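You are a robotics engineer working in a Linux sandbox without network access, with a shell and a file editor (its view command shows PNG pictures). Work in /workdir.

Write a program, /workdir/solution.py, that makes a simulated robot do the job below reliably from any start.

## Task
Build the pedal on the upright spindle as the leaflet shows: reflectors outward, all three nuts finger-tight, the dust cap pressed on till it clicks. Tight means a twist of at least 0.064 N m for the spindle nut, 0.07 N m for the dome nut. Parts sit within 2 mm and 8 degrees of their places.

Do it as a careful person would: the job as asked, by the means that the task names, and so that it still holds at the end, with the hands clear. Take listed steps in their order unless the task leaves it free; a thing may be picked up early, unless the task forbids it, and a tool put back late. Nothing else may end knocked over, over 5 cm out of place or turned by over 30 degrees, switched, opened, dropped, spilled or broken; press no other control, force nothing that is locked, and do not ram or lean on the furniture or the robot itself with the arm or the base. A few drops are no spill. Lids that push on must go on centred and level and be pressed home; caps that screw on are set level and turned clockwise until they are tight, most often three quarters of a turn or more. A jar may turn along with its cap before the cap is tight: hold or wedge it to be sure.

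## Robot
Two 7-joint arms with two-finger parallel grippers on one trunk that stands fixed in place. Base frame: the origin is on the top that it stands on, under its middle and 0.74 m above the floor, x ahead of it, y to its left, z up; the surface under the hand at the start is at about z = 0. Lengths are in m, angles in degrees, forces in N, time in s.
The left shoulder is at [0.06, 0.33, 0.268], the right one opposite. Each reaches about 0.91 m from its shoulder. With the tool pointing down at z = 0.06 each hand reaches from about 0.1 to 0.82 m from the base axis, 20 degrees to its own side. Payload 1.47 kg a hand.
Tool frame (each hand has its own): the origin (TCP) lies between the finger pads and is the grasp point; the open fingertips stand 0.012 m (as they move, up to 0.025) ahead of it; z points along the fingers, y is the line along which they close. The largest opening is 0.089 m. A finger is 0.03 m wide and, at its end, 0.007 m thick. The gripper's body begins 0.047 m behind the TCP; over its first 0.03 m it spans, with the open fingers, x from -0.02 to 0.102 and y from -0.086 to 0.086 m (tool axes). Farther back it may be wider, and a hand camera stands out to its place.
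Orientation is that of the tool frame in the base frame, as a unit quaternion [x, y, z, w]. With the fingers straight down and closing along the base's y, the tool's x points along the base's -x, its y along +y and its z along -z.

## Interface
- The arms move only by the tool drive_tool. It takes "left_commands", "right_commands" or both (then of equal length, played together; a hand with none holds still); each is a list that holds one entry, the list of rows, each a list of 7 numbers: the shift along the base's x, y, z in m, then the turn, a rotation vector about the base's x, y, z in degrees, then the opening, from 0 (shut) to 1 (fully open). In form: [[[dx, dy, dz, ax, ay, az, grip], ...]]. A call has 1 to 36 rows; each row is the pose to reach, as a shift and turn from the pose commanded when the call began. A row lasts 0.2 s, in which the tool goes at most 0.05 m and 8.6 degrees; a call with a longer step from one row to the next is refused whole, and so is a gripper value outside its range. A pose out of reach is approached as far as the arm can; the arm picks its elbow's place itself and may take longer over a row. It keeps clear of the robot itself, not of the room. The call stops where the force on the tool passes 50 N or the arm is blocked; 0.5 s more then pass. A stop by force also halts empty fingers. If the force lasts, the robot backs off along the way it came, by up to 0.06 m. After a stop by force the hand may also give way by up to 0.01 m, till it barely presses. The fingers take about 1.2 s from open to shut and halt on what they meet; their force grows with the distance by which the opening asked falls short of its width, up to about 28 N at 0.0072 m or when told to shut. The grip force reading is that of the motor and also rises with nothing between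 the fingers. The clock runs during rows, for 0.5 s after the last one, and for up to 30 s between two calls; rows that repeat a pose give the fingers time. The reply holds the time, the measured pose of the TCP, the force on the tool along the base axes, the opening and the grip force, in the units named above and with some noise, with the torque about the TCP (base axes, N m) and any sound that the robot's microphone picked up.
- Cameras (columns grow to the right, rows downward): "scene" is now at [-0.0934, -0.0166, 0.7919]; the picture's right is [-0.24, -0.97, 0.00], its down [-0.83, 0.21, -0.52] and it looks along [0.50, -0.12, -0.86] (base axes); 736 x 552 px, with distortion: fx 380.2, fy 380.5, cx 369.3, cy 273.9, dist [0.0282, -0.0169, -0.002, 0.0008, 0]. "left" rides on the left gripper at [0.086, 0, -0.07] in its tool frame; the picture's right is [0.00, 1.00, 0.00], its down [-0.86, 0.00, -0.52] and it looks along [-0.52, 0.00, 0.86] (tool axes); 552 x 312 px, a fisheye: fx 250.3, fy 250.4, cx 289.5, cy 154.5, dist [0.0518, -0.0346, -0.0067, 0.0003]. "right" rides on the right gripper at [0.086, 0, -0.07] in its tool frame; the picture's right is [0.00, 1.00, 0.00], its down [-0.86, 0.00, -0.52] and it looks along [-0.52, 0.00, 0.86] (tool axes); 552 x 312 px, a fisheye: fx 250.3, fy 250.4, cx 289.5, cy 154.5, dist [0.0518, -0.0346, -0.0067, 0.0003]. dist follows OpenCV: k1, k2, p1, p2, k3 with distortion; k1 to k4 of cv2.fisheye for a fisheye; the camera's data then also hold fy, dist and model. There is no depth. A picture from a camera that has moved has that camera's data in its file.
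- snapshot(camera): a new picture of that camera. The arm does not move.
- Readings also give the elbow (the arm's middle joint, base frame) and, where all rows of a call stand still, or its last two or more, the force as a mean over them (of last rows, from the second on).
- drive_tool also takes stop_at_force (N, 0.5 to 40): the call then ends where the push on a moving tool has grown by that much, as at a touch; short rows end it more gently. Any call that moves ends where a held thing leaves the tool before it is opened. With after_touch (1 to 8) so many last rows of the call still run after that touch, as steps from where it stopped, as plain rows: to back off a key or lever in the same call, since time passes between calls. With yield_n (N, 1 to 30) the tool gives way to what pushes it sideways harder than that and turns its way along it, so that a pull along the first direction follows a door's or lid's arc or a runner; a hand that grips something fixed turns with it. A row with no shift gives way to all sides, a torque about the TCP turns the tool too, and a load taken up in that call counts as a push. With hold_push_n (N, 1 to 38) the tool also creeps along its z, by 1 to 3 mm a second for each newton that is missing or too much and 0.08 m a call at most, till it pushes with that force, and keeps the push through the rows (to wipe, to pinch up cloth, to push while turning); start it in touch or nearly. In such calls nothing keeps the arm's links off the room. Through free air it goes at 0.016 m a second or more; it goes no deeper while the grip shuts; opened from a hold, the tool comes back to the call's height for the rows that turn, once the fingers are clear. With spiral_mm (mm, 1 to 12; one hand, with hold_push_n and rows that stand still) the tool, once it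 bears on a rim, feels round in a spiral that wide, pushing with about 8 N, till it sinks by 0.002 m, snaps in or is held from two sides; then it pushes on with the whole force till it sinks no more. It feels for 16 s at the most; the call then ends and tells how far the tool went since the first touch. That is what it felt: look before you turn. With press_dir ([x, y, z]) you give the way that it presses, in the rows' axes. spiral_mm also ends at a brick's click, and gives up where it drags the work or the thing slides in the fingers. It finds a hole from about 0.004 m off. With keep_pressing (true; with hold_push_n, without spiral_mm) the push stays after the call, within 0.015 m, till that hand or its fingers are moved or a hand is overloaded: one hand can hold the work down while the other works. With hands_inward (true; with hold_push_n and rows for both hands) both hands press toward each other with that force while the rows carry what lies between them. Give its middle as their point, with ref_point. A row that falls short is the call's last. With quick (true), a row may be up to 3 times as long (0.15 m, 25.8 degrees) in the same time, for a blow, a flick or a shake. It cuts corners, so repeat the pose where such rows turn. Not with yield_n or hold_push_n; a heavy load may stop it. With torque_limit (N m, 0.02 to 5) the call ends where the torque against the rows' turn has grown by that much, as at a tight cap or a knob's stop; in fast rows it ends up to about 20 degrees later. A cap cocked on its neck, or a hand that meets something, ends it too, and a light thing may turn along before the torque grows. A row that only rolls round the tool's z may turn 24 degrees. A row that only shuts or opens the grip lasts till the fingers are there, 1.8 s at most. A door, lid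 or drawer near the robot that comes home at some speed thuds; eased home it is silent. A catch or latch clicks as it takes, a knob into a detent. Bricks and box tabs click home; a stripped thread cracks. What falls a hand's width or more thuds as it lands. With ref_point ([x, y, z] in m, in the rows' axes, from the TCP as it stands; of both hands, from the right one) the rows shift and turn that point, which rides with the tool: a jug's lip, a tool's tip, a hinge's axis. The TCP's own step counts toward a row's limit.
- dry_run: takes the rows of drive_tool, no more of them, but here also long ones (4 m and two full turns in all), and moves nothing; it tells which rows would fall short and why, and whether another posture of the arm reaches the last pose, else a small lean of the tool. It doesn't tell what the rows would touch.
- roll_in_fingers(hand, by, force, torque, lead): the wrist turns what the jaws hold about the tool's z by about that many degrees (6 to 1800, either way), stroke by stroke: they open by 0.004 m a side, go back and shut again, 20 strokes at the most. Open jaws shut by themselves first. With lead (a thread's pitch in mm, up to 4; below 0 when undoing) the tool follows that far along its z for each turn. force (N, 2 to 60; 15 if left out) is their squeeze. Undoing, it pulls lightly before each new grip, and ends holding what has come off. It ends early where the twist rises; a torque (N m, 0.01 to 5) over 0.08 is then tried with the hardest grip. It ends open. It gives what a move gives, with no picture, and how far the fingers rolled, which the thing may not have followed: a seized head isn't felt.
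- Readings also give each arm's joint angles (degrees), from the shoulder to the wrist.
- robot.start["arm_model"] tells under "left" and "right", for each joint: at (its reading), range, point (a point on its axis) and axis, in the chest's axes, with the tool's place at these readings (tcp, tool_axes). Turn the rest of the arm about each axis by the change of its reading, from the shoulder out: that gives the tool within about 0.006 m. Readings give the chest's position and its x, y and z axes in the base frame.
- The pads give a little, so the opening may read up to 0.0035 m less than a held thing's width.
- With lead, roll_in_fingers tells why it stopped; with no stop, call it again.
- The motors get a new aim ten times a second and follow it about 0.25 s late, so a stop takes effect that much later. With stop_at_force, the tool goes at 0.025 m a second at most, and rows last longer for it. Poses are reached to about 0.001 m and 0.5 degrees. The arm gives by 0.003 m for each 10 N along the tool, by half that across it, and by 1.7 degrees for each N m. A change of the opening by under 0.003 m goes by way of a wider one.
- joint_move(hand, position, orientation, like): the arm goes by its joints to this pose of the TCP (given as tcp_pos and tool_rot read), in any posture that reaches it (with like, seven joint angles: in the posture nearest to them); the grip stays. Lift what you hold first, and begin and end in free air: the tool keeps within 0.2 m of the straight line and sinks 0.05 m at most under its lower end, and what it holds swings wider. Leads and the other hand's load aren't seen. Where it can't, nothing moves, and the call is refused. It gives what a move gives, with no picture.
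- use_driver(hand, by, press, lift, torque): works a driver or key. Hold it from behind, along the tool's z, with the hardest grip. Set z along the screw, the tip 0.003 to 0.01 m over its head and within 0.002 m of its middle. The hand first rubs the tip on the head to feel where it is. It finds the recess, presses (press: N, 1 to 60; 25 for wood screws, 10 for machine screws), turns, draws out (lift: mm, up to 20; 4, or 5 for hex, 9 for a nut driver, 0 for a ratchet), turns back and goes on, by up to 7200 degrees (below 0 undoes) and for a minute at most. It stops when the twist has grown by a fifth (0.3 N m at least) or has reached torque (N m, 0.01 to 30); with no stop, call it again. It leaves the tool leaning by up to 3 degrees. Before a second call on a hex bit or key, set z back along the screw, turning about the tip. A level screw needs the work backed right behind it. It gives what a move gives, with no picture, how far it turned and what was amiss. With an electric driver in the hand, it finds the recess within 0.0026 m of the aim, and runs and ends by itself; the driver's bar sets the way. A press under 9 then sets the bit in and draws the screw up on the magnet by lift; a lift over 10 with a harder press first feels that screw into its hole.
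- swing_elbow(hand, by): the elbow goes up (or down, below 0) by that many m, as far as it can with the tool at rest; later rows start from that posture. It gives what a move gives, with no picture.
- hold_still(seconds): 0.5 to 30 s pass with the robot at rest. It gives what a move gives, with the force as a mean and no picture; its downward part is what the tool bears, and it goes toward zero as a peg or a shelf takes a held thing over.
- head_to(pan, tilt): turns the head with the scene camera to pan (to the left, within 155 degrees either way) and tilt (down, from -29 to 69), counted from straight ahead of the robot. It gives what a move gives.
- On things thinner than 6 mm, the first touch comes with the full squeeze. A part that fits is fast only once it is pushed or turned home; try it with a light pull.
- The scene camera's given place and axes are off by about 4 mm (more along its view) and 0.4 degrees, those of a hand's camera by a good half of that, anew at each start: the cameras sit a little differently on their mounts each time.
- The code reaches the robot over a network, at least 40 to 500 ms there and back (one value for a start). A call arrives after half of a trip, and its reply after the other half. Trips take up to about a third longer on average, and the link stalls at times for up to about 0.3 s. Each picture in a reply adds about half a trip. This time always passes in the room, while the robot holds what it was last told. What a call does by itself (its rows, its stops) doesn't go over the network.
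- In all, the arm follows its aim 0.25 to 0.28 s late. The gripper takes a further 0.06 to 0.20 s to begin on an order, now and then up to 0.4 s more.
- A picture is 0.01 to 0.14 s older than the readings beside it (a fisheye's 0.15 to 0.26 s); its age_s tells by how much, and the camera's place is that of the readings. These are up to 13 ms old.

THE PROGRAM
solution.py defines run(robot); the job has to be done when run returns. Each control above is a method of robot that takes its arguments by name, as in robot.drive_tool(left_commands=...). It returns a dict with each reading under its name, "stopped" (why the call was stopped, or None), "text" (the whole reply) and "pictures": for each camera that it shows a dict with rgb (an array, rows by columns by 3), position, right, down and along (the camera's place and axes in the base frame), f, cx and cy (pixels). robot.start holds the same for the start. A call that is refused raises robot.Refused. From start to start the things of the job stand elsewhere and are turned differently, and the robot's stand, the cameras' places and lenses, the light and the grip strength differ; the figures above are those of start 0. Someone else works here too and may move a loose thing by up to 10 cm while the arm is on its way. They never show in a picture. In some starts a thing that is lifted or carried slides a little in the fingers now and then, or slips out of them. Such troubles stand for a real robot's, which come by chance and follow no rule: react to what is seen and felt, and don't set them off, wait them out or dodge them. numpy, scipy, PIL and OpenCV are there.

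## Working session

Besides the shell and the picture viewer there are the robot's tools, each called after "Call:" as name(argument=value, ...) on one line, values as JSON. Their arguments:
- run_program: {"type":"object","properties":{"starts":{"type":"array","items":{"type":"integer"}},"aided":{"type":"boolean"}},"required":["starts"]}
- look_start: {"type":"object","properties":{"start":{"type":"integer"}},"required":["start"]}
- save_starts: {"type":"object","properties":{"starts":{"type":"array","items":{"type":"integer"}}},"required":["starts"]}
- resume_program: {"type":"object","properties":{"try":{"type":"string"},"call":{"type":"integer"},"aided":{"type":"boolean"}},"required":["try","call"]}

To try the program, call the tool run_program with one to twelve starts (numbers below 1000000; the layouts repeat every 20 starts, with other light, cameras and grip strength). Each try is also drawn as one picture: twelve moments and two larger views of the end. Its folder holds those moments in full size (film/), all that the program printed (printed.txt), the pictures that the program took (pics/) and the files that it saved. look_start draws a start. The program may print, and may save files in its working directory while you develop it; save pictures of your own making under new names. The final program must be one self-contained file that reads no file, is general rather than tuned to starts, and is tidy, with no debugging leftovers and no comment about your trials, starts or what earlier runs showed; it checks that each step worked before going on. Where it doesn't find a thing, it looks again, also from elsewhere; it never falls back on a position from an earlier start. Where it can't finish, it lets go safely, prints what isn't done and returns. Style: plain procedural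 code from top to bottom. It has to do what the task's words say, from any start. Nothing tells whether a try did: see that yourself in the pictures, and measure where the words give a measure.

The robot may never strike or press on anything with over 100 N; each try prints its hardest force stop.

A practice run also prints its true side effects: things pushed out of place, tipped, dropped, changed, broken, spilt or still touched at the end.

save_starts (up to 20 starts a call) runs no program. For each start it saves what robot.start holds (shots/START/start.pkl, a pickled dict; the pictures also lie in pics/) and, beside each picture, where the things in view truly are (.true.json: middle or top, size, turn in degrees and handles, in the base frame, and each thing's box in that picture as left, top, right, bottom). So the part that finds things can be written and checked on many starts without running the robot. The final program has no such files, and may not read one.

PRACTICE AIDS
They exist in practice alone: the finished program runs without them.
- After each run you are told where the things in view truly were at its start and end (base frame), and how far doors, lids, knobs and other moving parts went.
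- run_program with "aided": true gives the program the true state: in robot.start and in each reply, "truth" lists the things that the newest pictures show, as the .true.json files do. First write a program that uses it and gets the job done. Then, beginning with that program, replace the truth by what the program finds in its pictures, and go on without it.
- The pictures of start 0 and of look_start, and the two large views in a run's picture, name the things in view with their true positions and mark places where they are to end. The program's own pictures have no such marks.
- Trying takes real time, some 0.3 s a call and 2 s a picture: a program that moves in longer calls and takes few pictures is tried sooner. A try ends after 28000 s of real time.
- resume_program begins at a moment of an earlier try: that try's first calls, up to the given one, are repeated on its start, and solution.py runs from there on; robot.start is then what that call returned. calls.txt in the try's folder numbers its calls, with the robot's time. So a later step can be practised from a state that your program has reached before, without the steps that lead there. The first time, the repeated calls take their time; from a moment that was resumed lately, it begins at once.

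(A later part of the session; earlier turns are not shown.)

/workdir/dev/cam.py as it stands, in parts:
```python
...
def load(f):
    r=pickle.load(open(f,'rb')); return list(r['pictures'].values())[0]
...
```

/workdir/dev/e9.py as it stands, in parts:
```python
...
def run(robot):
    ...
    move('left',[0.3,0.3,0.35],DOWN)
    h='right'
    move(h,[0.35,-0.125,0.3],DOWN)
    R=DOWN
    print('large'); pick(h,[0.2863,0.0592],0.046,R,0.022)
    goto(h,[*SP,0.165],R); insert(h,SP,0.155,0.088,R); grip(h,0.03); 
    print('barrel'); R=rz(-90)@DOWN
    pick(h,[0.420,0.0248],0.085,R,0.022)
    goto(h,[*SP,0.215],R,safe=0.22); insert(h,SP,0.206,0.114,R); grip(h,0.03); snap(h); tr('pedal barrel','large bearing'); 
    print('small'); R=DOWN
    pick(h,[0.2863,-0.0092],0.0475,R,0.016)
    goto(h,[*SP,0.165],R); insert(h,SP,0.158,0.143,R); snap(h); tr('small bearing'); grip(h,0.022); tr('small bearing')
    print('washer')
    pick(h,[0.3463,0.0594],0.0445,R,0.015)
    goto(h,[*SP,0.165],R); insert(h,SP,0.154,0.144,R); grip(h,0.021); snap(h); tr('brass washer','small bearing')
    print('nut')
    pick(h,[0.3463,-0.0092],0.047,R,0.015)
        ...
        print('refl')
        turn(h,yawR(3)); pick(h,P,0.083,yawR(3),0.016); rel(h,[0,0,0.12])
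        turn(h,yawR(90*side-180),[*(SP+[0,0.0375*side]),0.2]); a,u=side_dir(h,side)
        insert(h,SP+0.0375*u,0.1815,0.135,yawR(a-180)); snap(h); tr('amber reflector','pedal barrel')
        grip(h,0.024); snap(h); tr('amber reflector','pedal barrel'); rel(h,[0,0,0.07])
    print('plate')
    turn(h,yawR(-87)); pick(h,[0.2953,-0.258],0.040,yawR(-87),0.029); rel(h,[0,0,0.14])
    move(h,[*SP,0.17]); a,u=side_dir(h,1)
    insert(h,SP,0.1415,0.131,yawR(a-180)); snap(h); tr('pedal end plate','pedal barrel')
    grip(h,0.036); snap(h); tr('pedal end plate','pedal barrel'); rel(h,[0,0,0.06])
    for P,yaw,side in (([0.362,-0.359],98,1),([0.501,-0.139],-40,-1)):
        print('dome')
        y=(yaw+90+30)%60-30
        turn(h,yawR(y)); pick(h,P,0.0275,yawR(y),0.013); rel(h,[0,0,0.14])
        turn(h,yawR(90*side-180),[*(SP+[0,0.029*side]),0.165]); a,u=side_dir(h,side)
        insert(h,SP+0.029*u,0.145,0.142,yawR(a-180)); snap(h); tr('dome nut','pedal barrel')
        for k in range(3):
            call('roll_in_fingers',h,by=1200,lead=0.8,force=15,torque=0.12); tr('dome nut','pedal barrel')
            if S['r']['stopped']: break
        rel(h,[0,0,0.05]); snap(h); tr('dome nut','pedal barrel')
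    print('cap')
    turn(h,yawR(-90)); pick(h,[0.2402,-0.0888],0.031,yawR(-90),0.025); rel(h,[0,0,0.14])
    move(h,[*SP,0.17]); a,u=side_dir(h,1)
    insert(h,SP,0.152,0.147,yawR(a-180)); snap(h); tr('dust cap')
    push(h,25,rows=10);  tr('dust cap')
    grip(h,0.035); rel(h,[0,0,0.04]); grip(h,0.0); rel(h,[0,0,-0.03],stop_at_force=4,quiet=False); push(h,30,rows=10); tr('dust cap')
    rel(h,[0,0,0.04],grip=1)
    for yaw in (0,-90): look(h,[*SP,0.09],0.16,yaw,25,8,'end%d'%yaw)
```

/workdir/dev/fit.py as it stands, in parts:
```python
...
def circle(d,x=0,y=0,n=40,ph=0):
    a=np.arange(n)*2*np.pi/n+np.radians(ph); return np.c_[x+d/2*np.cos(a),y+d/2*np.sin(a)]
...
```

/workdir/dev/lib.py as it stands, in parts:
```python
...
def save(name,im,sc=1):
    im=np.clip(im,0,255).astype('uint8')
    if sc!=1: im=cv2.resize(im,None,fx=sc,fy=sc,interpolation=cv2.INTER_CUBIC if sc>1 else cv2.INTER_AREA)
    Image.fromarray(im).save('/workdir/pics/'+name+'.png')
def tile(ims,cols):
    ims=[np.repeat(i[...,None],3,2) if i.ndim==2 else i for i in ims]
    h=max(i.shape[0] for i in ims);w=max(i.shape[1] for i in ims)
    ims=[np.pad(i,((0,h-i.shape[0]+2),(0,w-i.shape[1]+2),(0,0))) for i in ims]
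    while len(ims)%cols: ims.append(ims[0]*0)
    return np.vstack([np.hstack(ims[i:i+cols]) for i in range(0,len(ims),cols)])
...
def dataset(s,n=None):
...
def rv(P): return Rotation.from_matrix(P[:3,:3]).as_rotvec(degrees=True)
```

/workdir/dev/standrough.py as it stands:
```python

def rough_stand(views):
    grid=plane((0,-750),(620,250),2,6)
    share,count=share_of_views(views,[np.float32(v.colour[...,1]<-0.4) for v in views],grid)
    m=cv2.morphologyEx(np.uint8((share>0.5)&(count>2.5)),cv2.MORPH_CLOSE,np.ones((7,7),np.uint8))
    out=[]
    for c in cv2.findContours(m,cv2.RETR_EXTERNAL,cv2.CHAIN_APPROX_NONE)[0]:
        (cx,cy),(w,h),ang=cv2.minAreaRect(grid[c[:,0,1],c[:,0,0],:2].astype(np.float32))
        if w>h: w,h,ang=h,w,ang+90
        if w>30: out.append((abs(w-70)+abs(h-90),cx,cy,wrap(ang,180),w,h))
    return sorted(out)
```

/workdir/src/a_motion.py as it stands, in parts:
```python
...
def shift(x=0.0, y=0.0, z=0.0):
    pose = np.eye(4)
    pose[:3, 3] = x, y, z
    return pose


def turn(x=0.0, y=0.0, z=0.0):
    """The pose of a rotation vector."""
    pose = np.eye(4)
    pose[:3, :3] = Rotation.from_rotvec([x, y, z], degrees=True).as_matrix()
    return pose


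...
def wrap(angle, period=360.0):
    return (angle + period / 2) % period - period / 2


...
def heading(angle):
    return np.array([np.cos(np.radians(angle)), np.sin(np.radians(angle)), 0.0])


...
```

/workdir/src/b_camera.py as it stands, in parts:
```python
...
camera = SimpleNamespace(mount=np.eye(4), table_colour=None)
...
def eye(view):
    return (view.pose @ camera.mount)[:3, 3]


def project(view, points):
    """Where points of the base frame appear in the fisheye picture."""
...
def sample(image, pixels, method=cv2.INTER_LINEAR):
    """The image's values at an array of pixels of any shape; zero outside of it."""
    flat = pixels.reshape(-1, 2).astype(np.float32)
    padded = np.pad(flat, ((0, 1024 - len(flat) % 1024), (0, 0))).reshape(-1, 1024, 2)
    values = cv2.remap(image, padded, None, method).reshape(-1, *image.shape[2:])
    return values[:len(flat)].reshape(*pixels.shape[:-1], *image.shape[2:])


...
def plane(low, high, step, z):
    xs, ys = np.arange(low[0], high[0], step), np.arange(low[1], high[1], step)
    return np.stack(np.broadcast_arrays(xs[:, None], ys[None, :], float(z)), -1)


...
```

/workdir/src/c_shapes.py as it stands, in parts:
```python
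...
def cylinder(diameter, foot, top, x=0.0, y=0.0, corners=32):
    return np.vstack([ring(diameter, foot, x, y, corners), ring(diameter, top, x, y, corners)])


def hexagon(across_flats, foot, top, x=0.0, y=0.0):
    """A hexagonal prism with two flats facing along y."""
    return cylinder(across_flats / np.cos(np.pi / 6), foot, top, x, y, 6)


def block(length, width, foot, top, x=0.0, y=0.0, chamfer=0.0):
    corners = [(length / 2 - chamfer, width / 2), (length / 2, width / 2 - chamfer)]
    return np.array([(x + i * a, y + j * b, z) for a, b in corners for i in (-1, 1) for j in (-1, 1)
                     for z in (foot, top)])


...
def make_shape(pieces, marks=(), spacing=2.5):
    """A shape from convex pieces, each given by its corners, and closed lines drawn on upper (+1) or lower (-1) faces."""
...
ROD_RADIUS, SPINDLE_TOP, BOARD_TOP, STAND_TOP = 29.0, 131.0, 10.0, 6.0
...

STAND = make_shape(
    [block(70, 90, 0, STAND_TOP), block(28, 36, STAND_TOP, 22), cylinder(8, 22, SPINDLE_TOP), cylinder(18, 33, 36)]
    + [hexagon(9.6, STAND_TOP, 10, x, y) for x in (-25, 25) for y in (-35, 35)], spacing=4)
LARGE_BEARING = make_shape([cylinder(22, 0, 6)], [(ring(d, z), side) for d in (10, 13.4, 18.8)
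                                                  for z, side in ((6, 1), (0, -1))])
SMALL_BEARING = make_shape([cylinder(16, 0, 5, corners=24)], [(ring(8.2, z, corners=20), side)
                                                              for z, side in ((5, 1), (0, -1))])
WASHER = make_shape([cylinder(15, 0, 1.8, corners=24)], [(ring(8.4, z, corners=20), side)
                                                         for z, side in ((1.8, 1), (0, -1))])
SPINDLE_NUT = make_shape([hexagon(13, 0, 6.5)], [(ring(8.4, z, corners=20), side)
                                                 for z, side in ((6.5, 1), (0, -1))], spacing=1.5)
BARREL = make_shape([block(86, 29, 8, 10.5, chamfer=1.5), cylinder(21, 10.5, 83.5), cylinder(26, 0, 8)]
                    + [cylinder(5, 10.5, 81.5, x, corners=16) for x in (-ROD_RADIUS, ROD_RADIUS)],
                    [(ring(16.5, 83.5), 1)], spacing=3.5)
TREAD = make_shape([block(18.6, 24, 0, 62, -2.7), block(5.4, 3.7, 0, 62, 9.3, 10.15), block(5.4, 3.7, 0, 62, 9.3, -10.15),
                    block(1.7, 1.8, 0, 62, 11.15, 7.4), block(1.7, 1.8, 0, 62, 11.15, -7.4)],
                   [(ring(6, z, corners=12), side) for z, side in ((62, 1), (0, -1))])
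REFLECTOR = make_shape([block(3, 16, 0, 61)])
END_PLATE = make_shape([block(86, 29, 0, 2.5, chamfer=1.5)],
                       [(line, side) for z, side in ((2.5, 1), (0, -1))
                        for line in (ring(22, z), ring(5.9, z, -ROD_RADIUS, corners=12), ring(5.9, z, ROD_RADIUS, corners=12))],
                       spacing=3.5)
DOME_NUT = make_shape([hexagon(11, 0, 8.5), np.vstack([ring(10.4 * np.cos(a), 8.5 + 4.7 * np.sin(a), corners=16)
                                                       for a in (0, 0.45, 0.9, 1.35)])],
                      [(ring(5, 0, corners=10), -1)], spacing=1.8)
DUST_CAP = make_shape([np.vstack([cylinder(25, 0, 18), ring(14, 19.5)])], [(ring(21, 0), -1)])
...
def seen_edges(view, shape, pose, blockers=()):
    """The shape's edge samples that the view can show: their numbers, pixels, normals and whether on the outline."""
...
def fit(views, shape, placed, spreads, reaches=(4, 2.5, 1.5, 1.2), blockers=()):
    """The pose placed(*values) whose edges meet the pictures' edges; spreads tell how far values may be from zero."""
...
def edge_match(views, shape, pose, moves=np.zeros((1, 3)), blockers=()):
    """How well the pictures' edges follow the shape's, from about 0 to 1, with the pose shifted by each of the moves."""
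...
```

```bash
cd /workdir; cat >> dev/lib.py <<'E'
def subshape(shape,test):
    return SimpleNamespace(edges=shape.edges[test(*shape.edges[:,0].T)],solids=shape.solids)
def dims(V,shape,P,test,c=(0,0,0),iso=False,usez=True,reaches=(2.5,2,1.5,1.2),blockers=()):
    sub=subshape(shape,test); out=[0]
    ext=np.ptp(sub.edges[:,0],axis=0)
    def placed(a,b,z):
        if iso: b=a*ext[1]/ext[0]
        out[0]=(ext[0]+a,ext[1]+b,z*usez)
        return P@shift(*c)@shift(z=z*usez)@np.diag([1+a/ext[0],1+b/ext[1],1,1])@shift(*-np.array(c))
    fit(V,sub,placed,[9,9,9],reaches,blockers); return out[0]
E
cat > dev/t7.py <<'E'
exec(open('/workdir/dev/lib.py').read())
np.set_printoptions(linewidth=200,suppress=True)
R={}
for s in (0,1,5,7,8,11,13,19):
    V,T=dataset(s); camera.mount,P=pickle.load(open(f'data/cal{s}.pkl','rb')); V=V[15:]
    r=np.hypot
    for name,test,kw in (('plate top',lambda x,y,z:(abs(z-6)<.01)&((abs(x)>34)|(abs(y)>44)),{}),('plate foot',lambda x,y,z:z<.01,{}),('block',lambda x,y,z:(abs(z-22)<.01)&(r(x,y)>10),{}),
        ('collar',lambda x,y,z:(abs(z-36)<.01)&(r(x,y)>8),dict(iso=True)),('shaft',lambda x,y,z:(z>50)&(z<115),dict(iso=True,usez=False)),('thread',lambda x,y,z:(z>121)&(z<130),dict(iso=True,usez=False)),
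        ('tip',lambda x,y,z:z>130.9,dict(iso=True)),('bolt',lambda x,y,z:(abs(z-10)<.01)&(x>18)&(y>25),dict(c=(25,35,0))),('bolts',lambda x,y,z:(abs(z-10)<.01)&(abs(x)>18),{})):
        R.setdefault(name,[]).append(dims(V,STAND,P,test,**kw))
for k,v in R.items(): print(k,np.round(np.median(v,0),2),np.round(np.std(v,0),2))
E
python dev/t7.py
```

```text
plate top [68.55 89.77  1.29] [1.2  0.78 1.05]
plate foot [70.62 90.35  2.69] [0.34 0.31 1.48]
block [29.72 37.32  0.6 ] [0.26 0.09 0.42]
collar [17.7  17.7   0.64] [0.06 0.06 0.26]
shaft [7.69 7.69 0.  ] [0.04 0.04 0.  ]
thread [7.96 7.96 0.  ] [0.06 0.06 0.  ]
tip [ 7.79  7.79 -0.68] [0.67 0.67 0.73]
bolt [8.42 9.75 1.  ] [0.16 0.09 0.16]
bolts [58.26 79.49  1.01] [0.07 0.09 0.24]
```

```bash
cd /workdir; python - <<'E'
s=open('src/c_shapes.py').read()
a=s.index("STAND = make_shape("); b=s.index("LARGE_BEARING =")
s=s[:a]+'''STAND_FITTINGS = ([block(29.7, 37.3, STAND_TOP, 22), cylinder(7.8, 22, SPINDLE_TOP - 1, corners=24), cylinder(17.8, 33, 36)]
                  + [hexagon(9.7, STAND_TOP, 10, x, y) for x in (-25, 25) for y in (-35, 35)])
STAND = make_shape([block(70, 90, 0, STAND_TOP)] + STAND_FITTINGS, spacing=4)
STAND_DETAIL = make_shape(STAND_FITTINGS, spacing=2)
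STAND_DETAIL.edges = STAND_DETAIL.edges[STAND_DETAIL.edges[:, 0, 2] > 9.9]
'''+s[b:]
open('src/c_shapes.py','w').write(s)
E
cat > dev/t6.py <<'E'
exec(open('/workdir/dev/lib.py').read()); exec(open('/workdir/dev/standrough.py').read())
np.set_printoptions(linewidth=200,suppress=True)
for s in range(20):
    V,T=dataset(s); t0=time.time()
    c=[r for r in rough_stand(V[:15]) if r[2]<20][0]
    P0=shift(c[1],c[2])@turn(z=c[3])
    M=plane((-10,-10),(10.1,10.1),1,0).reshape(-1,3)
    sc=edge_match(V,STAND,P0,M); P0=shift(*M[sc.argmax()])@P0
    for sh,re in((STAND,(6,4,3,2)),(STAND_DETAIL,(2,1.5,1.2))):
        m0=camera.mount
        def placed(x,y,a,*m):
            camera.mount=m0@shift(*m[:3])@turn(*m[3:]); return shift(x,y)@P0@turn(z=a)
        P0=P=fit(V,sh,placed,[9,9,5,4,4,4,.5,.5,.5],re)
    o=np.array([fit([v],STAND_DETAIL,lambda x,y:shift(x,y)@P,[5,5],(1.5,1.2))[:2,3]-P[:2,3] for v in V[15:]])
    d=[]
    for name,sh,z in(('large bearing',LARGE_BEARING,22),('dust cap',DUST_CAP,0),('pedal end plate',END_PLATE,18)):
        t=[t for t in T if t['name']==name][0]; c=np.array(t['centre'])*1000; Q0=shift(c[0],c[1],z)@turn(z=t['yaw'])
        Q=fit(V,sh,lambda x,y,z:shift(x,y,z)@Q0,[5,5,5],(3,2,1.5,1.2)); d.append(Q[2,3]-z)
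    print(s,np.round(wrap(P[:2,3]-[348.3,-130.1],50),2),np.round(camera.mount[:3,3],2),np.round(rv(camera.mount),2),'scatter',np.round(o.std(0),2),'dz',np.round(d,1))
    pickle.dump((camera.mount,P),open(f'data/cal{s}.pkl','wb'))
E
python dev/t6.py
```

```text
0 [0.54 0.05] [-2.82 -2.15 -2.3 ] [-0.01  0.04 -0.17] scatter [0.13 0.2 ] dz [-0.5 -0.2 -0.4]
1 [-0.04  1.54] [1.1  1.47 0.14] [-0.45  0.05 -0.06] scatter [0.16 0.09] dz [-1.5 -0.3 -0.6]
2 [-0.66 -0.58] [-0.39 -1.45  0.17] [-0.18 -0.19  0.07] scatter [0.4  0.15] dz [-1.4 -0.5 -0.3]
3 [-0.82 -0.11] [0.69 0.58 1.41] [ 0.15 -0.13 -0.02] scatter [0.27 0.2 ] dz [-0.6 -0.6 -0.3]
4 [0.57 0.24] [-0.69  0.   -4.89] [-0.29 -0.1   0.18] scatter [0.11 0.11] dz [ 0.5 -0.3  0. ]
5 [0.03 0.65] [ 0.44 -0.54 -0.55] [ 0.06 -0.05  0.01] scatter [0.12 0.12] dz [-0.   0.4 -0.4]
6 [-0.65 -0.61] [ 3.1  -1.66 -0.93] [-0.04 -0.07  0.13] scatter [0.12 0.08] dz [-0.4 -0.  -0.3]
7 [-0.06 -0.39] [-0.52 -1.81  0.49] [-0.21 -0.09  0.14] scatter [0.16 0.22] dz [-0.5 -0.2 -0.2]
8 [-0.81 -0.51] [-0.67  1.61 -2.03] [0.1  0.06 0.08] scatter [0.22 0.17] dz [-1.2 -0.3 -0.5]
9 [ 0.24 -0.16] [ 0.09 -0.47  0.55] [-0.14  0.11  0.23] scatter [0.19 0.06] dz [-0.7 -0.3 -0.1]
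10 [-0.8 -0.4] [ 1.61  1.28 -0.85] [-0.36 -0.06  0.07] scatter [0.08 0.18] dz [-0.7 -0.2 -0.1]
11 [-1.16  0.13] [0.94 0.01 0.15] [-0.08  0.28  0.18] scatter [0.1  0.11] dz [-0.4  0.2 -0.5]
12 [0.53 0.2 ] [ 2.15 -1.38 -0.36] [-0.31 -0.05 -0.09] scatter [0.21 0.17] dz [ 0.1 -0.5 -0.4]
13 [-0.38 -0.76] [1.21 2.54 0.77] [-0.06  0.13  0.16] scatter [0.17 0.12] dz [-0.5 -0.4 -0.2]
14 [-0.88 -0.42] [ 1.59  1.82 -5.02] [-0.23  0.31 -0.01] scatter [0.26 0.15] dz [-0.5 -0.6 -0.5]
15 [-0.89 -0.41] [ 2.19  2.53 -2.34] [-0.05  0.    0.12] scatter [0.08 0.06] dz [-0.7 -0.4 -0.3]
16 [-0.86  0.56] [ 0.12 -0.07 -1.27] [-0.    0.41  0.1 ] scatter [0.21 0.12] dz [ 0.1  0.  -0.2]
17 [-0.63  0.47] [-0.91  1.7   4.31] [0.14 0.01 0.22] scatter [0.06 0.12] dz [-0.2  0.2 -0.2]
18 [ 0.16 -0.11] [ 1.46  0.21 -0.37] [0.06 0.05 0.05] scatter [0.09 0.1 ] dz [-0.7 -0.2 -0.6]
19 [-0.7  -0.55] [-0.2   0.97  7.37] [-0.29  0.08 -0.09] scatter [0.18 0.08] dz [-0.1  0.2 -0.1]
```

```bash
cd /workdir; sed -i 's/block(29.7, 37.3, STAND_TOP, 22), cylinder(7.8, 22, SPINDLE_TOP - 1, corners=24), cylinder(17.8, 33, 36)/block(29.7, 37.3, STAND_TOP, 22.3), cylinder(7.8, 22.3, SPINDLE_TOP - 1, corners=24), cylinder(17.8, 33, 36.2)/; s/hexagon(9.7, STAND_TOP, 10, x, y)/hexagon(9.7, STAND_TOP, 10.3, x, y)/' src/c_shapes.py
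python dev/t6.py > /dev/null &
cat > src/d_find.py <<'E'


# ---------------------------------------------------------------- the parts

DARK, GREY, RED, BRASS, AMBER = (-1.6, 0, 0), (0, -6, 0), (0, 0, -12), (0, 0, 7), (0, 2.2, 0)


def rest(pose, height, footprint, period, holder=None):
    """One way for a part to rest: its pose on the ground, and the height and size of its section that is looked for.

    period is the turn after which it looks the same (0 if round); holder is the height of the foot on its own holder.
    """
    return SimpleNamespace(pose=pose, height=height, footprint=footprint, period=period, holder=holder)


def lying(length, height, roll=0.0):
    """On its side, with its axis along x."""
    return shift(-length / 2, 0, height) @ turn(y=90) @ turn(z=roll)


def kind(name, shape, colour, rests, count=1):
    return SimpleNamespace(name=name, shape=shape, colour=colour, rests=rests, count=count)


UPRIGHT = np.eye(4)
KINDS = {entry.name: entry for entry in [
    kind("end plate", END_PLATE, GREY, [rest(UPRIGHT, 2.5, (86, 29), 180, holder=18)]),
    kind("barrel", BARREL, GREY, [rest(UPRIGHT, 10.5, (86, 29), 180)]),
    kind("tread", TREAD, DARK, [rest(UPRIGHT, 45, (24, 24), 360), rest(lying(62, 12), 14, (62, 24), 180)], count=2),
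    kind("dust cap", DUST_CAP, DARK, [rest(UPRIGHT, 12, (22, 22), 0)]),
    kind("reflector", REFLECTOR, AMBER, [rest(UPRIGHT, 45, (6, 16), 180, holder=10)], count=2),
    kind("large bearing", LARGE_BEARING, RED, [rest(UPRIGHT, 6, (19, 19), 0, holder=22)]),
    kind("small bearing", SMALL_BEARING, RED, [rest(UPRIGHT, 5, (14, 14), 0, holder=22)]),
    kind("washer", WASHER, BRASS, [rest(UPRIGHT, 2, (13, 13), 0, holder=22)]),
    kind("spindle nut", SPINDLE_NUT, DARK, [rest(UPRIGHT, 5, (13, 13), 60, holder=22)]),
    kind("dome nut", DOME_NUT, GREY, [rest(UPRIGHT, 8, (10, 10), 60)], count=2)]}


# ---------------------------------------------------------------- finding things

MAP_STEP = 2.0


def colour_map(views, low, high, z):
    """The views' middle colour at each spot of a level plane, and the number of views that see the spot."""
    spots = np.float32(plane(low, high, MAP_STEP, z))
    colours, seen = [], []
    for view in views:
        pixels = project(view, spots)
        seen.append(sample(view.open_sight, pixels) > 0.99)
        colours.append(np.where(seen[-1][..., None], sample(view.colour, pixels), np.inf))
    count = np.sum(seen, 0)
    ordered = np.sort(colours, 0)
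    middle = sum(np.take_along_axis(ordered, rank[None, ..., None], 0)[0] for rank in ((count - 1).clip(0) // 2, count // 2)) / 2
    return np.where(count[..., None] > 0, middle, 0).astype(np.float32), count


def footprint_matches(strength, footprint, most):
    """The best cells and turns for a rectangle that is stronger than its surroundings on all sides."""
    length, width = footprint
    reach = int((np.hypot(length, width) / 2 + 9) / MAP_STEP)
    x, y = np.mgrid[-reach:reach + 1, -reach:reach + 1] * MAP_STEP
    turns = np.arange(0, 180, 10) if length != width else [0]
    responses = []
    for angle in turns:
        along, across = x * heading(angle)[0] + y * heading(angle)[1], y * heading(angle)[0] - x * heading(angle)[1]
        beyond_end, beyond_side = np.abs(along) - length / 2, np.abs(across) - width / 2
        outside = np.maximum(beyond_end, beyond_side)
        band = (outside > 2) & (outside < 8)
        sides = [band & (beyond_end >= beyond_side) & (along * sign > 0) for sign in (-1, 1)]
        sides += [band & (beyond_end < beyond_side) & (across * sign > 0) for sign in (-1, 1)]
        inner, *around = [cv2.filter2D(strength, -1, np.float32(mask / mask.sum())) for mask in [outside < 0] + sides]
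        responses.append(inner - np.sort(around, 0)[1:].mean(0))
    best = np.max(responses, 0)
    cells = np.argwhere((best == ndimage.maximum_filter(best, max(5, int(width / MAP_STEP)))) & (best > 0.1))
    cells = cells[np.argsort(-best[tuple(cells.T)])[:most]]
    return [(best[i, j], np.array([i, j]) * MAP_STEP, turns[np.argmax([r[i, j] for r in responses])]) for i, j in cells]
E
cat > dev/t8.py <<'E'
exec(open('/workdir/dev/lib.py').read())
np.set_printoptions(linewidth=200,suppress=True)
N={'end plate':'pedal end plate','barrel':'pedal barrel','tread':'rubber tread','reflector':'amber reflector','washer':'brass washer'}
low,high=np.array([-30,-700]),np.array([600,220])
for s in range(20):
    V,T=dataset(s); camera.mount,P=pickle.load(open(f'data/cal{s}.pkl','rb')); t0=time.time()
    maps={}; line=''
    for k in KINDS.values():
        C=[]
        for r in k.rests:
            for z0 in ([r.holder] if r.holder else [0,10]):
                z=5*round((z0+r.height)/5)
                if z not in maps: maps[z]=colour_map(V,low,high,z)
                m,c=maps[z]
                C+=[(sc,p+low,a) for sc,p,a in footprint_matches(m@np.float32(k.colour),r.footprint,30) if c[tuple((p/2).astype(int))]>=3]
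        C.sort(key=lambda c:-c[0]); U=[]
        for c in C:
            if all(np.linalg.norm(c[1]-u[1])>12 for u in U): U.append(c)
        line+=' '+k.name[:3]+':'
        for t in T:
            if t['name']==N.get(k.name,k.name):
                d=[np.linalg.norm(u[1]-np.array(t['centre'][:2])*1000) for u in U]; i=int(np.argmin(d))
                line+='%d(%.1f%s)'%(i,U[i][0],' d%d'%d[i] if d[i]>4 else '')
    print(s,line,round(time.time()-t0))
E
wait; python dev/t8.py
```

```text
0  end:0(2.2) bar:1(1.8) tre:16(0.8)5(1.1) dus:7(0.7) ref:4(0.9)1(1.1) lar:5(0.9) sma:5(0.7) was:2(0.4) spi:17(0.6) dom:37(0.6)38(0.6) 17
1  end:0(2.0) bar:7(0.7) tre:13(0.8)8(0.9) dus:14(0.5) ref:0(1.0)3(0.9) lar:8(0.8) sma:8(0.7) was:2(0.4) spi:13(0.6) dom:31(0.6)28(0.6) 16
2  end:0(2.2) bar:10(0.7) tre:7(1.2)16(0.8) dus:8(0.7) ref:4(0.7)0(1.0) lar:2(0.8) sma:3(0.8) was:2(0.4) spi:18(0.6) dom:35(0.6)14(0.8 d22) 16
3  end:0(2.1) bar:23(0.5) tre:5(0.9)6(0.9) dus:4(0.8 d4) ref:0(1.2)1(1.1) lar:5(0.9) sma:5(0.7) was:2(0.5) spi:9(0.6) dom:39(0.6)1(1.1) 16
4  end:0(2.2) bar:5(0.8) tre:5(0.9)1(1.0) dus:6(0.6) ref:3(0.8)0(0.9) lar:3(0.8) sma:4(0.7) was:2(0.4) spi:13(0.5) dom:41(0.5)36(0.6) 16
5  end:0(2.2) bar:10(0.8) tre:5(1.0)9(0.8) dus:5(0.9 d10) ref:3(0.9)2(1.0) lar:3(0.8) sma:4(0.7) was:1(0.5) spi:11(0.6) dom:40(0.5)34(0.6) 14
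6  end:0(2.1) bar:11(0.7) tre:4(1.0)23(0.6 d6) dus:4(0.7) ref:5(0.8)4(0.9) lar:3(0.9) sma:3(0.7) was:2(0.5) spi:11(0.6) dom:34(0.6)31(0.6) 13
7  end:0(2.2) bar:10(0.7) tre:16(0.7 d9)5(1.0) dus:4(0.7) ref:3(1.0)4(1.0) lar:3(0.9) sma:3(0.8) was:2(0.5) spi:13(0.7) dom:36(0.6)35(0.6) 16
8  end:0(2.1) bar:7(0.8 d4) tre:6(1.0)14(0.8 d4) dus:6(0.7) ref:2(1.0)3(0.9) lar:6(0.9) sma:5(0.7) was:2(0.5) spi:10(0.6) dom:28(0.6)27(0.6) 16
9  end:0(1.9) bar:10(0.9) tre:4(1.1 d6)3(1.2) dus:8(0.6) ref:1(0.8)0(0.9) lar:1(0.8) sma:2(0.8) was:1(0.5) spi:15(0.6) dom:1(1.5)4(1.1) 16
10  end:0(2.2) bar:9(0.7) tre:4(1.0)0(1.6) dus:10(0.6) ref:1(1.0)3(1.0) lar:7(0.8) sma:6(0.8) was:2(0.5) spi:16(0.6) dom:36(0.6)33(0.6) 15
11  end:0(2.1) bar:10(0.6) tre:9(0.9)11(0.9) dus:5(0.7) ref:2(1.1)3(1.1) lar:6(0.9) sma:6(0.7) was:2(0.5) spi:15(0.7) dom:32(0.6)35(0.5 d47) 16
12  end:0(2.2) bar:8(0.8) tre:2(1.0)1(1.0) dus:5(0.7) ref:0(1.1)2(1.0) lar:4(0.9) sma:4(0.8) was:2(0.5) spi:11(0.6) dom:40(0.6)43(0.6) 16
13  end:0(2.2) bar:36(0.3) tre:6(0.8)5(0.8 d5) dus:7(0.6) ref:1(1.1)3(0.9) lar:2(0.8) sma:4(0.7) was:2(0.5) spi:8(0.7) dom:40(0.6)0(1.7) 11
14  end:0(2.0) bar:4(0.7) tre:8(0.9)6(0.9 d5) dus:13(0.5) ref:0(1.0)5(0.8) lar:7(0.8) sma:8(0.7) was:2(0.3) spi:19(0.5) dom:0(1.7)32(0.6) 16
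15  end:0(2.2) bar:8(0.7) tre:4(1.0)14(0.8 d5) dus:13(0.6) ref:2(1.0)0(1.2) lar:9(0.9) sma:8(0.7) was:2(0.4) spi:11(0.6) dom:35(0.5 d60)33(0.6) 16
16  end:0(2.1) bar:2(1.3 d47) tre:4(1.1)6(1.0 d7) dus:6(0.6) ref:5(0.7)3(0.9) lar:3(0.8) sma:5(0.7) was:2(0.4) spi:20(0.5) dom:7(0.8)38(0.5) 17
17  end:0(2.1) bar:9(0.7) tre:9(0.9 d5)3(1.1) dus:8(0.8) ref:0(1.0)2(0.9) lar:5(0.8) sma:5(0.7) was:2(0.6) spi:9(0.7) dom:38(0.6)33(0.6) 17
18  end:0(2.2) bar:9(0.7) tre:12(0.8)5(0.9) dus:3(0.8 d5) ref:2(1.1)5(1.0) lar:4(0.8) sma:5(0.7) was:2(0.5) spi:13(0.6) dom:35(0.6)36(0.6) 17
19  end:0(2.2) bar:14(0.6) tre:7(1.0)4(1.1) dus:12(0.7) ref:0(1.2)1(1.0) lar:5(0.9) sma:5(0.8) was:2(0.5) spi:13(0.7) dom:39(0.6)0(1.6) 17
```

```bash
cd /workdir; cat > dev/t9.py <<'E'
exec(open('/workdir/dev/lib.py').read())
np.set_printoptions(linewidth=200,suppress=True)
N={'end plate':'pedal end plate','barrel':'pedal barrel','tread':'rubber tread','reflector':'amber reflector','washer':'brass washer'}
TENT=make_shape([np.array([(x,y,z) for x,z in((-96.5,0),(0,265),(96.5,0)) for y in(-210,210)])],spacing=10)
R={}
for s in range(20):
    V,T=dataset(s); camera.mount,P=pickle.load(open(f'data/cal{s}.pkl','rb'))
    if s==5:
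        L=[t for t in T if t['name']=='leaflet']; print(L[0]); ims=[]
        for k in (1,3,7,8,10,12):
            v=V[k]; im=np.ascontiguousarray(v.rgb.astype('uint8'))
            for t in L:
                for q in seen_edges(v,TENT,shift(t['centre'][0]*1000,t['centre'][1]*1000)@turn(z=t['yaw']+90))[1]: cv2.circle(im,tuple(map(int,q)),1,(255,0,0),-1)
            ims.append(im[::-1,::-1])
        save('a',tile(ims,3))
    for k in KINDS.values():
        for t in T:
            if t['name']==N.get(k.name,k.name):
                r=k.rests[-1 if t['tilt']>45 else 0]; c=np.array(t['centre'])*1000; z=t['foot_top_z'][0]*1000+r.height
                w=min(r.footprint)/2
                m,n=colour_map(V,c[:2]-w*.7,c[:2]+w*.7+1,z)
                R.setdefault(k.name+(' on board' if not r.holder and z-r.height>3 else ''),[]).append(m.mean((0,1)))
    for name,c in(('board',[t for t in T if t['name']=='small bearing'][0]['centre'][:2]+np.array([0.03,0.035])),('paper',[t for t in T if t['name']=='leaflet'][0]['centre'][:2]+np.array([-0.085,0])),('blue',P[:2,3]/1000+[0.024,0])):
        R.setdefault(name,[]).append(np.median(colour_map(V,c*1000-6,c*1000+6,8)[0],(0,1)))
for k,v in R.items(): print(k,len(v),np.round(np.min(v,0),2),np.round(np.median(v,0),2),np.round(np.max(v,0),2))
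E
python dev/t9.py
```

```text
{'name': 'leaflet', 'centre': [0.528, -0.097, 0.133], 'size': [0.42, 0.193, 0.265], 'yaw': -91.0, 'tilt': 0, 'foot_top_z': [0.0, 0.265]}
end plate 20 [-0.37 -0.01 -0.02] [-0.27  0.02 -0.02] [-0.15  0.05 -0.01]
barrel on board 3 [-0.28 -0.18 -0.02] [-0.23 -0.09 -0.02] [-0.22 -0.05 -0.02]
tread 37 [-1.03 -0.18 -0.  ] [-0.81 -0.12 -0.  ] [-0.18 -0.05  0.  ]
dust cap 20 [-0.64 -0.16 -0.  ] [-0.5  -0.15  0.  ] [-0.03 -0.11  0.01]
reflector 40 [-0.45  0.65  0.01] [-0.32  0.86  0.06] [-0.17  1.07  0.12]
large bearing 20 [-0.26  0.09 -0.08] [-0.16  0.12 -0.08] [-0.09  0.16 -0.07]
small bearing 20 [-0.29  0.11 -0.07] [-0.19  0.15 -0.06] [-0.09  0.18 -0.06]
washer 20 [-0.2   0.43  0.07] [-0.1   0.48  0.09] [-0.02  0.51  0.11]
spindle nut 20 [-0.6   0.16 -0.  ] [-0.55  0.19  0.  ] [-0.44  0.22  0.01]
dome nut 32 [-0.07 -0.16 -0.02] [ 0.06 -0.12 -0.01] [ 0.13 -0.09 -0.01]
board 20 [-0.22  0.3   0.  ] [-0.13  0.32  0.01] [-0.06  0.33  0.01]
paper 20 [ 0.17 -0.14 -0.02] [ 0.22 -0.12 -0.01] [ 0.31 -0.11 -0.  ]
blue 20 [-0.5  -0.56 -0.02] [-0.46 -0.5  -0.02] [-0.18 -0.22 -0.01]
barrel 17 [-0.25 -0.16 -0.02] [-0.2  -0.12 -0.01] [4.23 0.03 0.02]
dome nut on board 8 [-0.06 -0.26 -0.03] [-0.02 -0.05 -0.02] [ 0.06  0.01 -0.02]
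tread on board 3 [-0.9  -0.13 -0.  ] [-0.82 -0.13 -0.  ] [-0.68 -0.12  0.  ]
```

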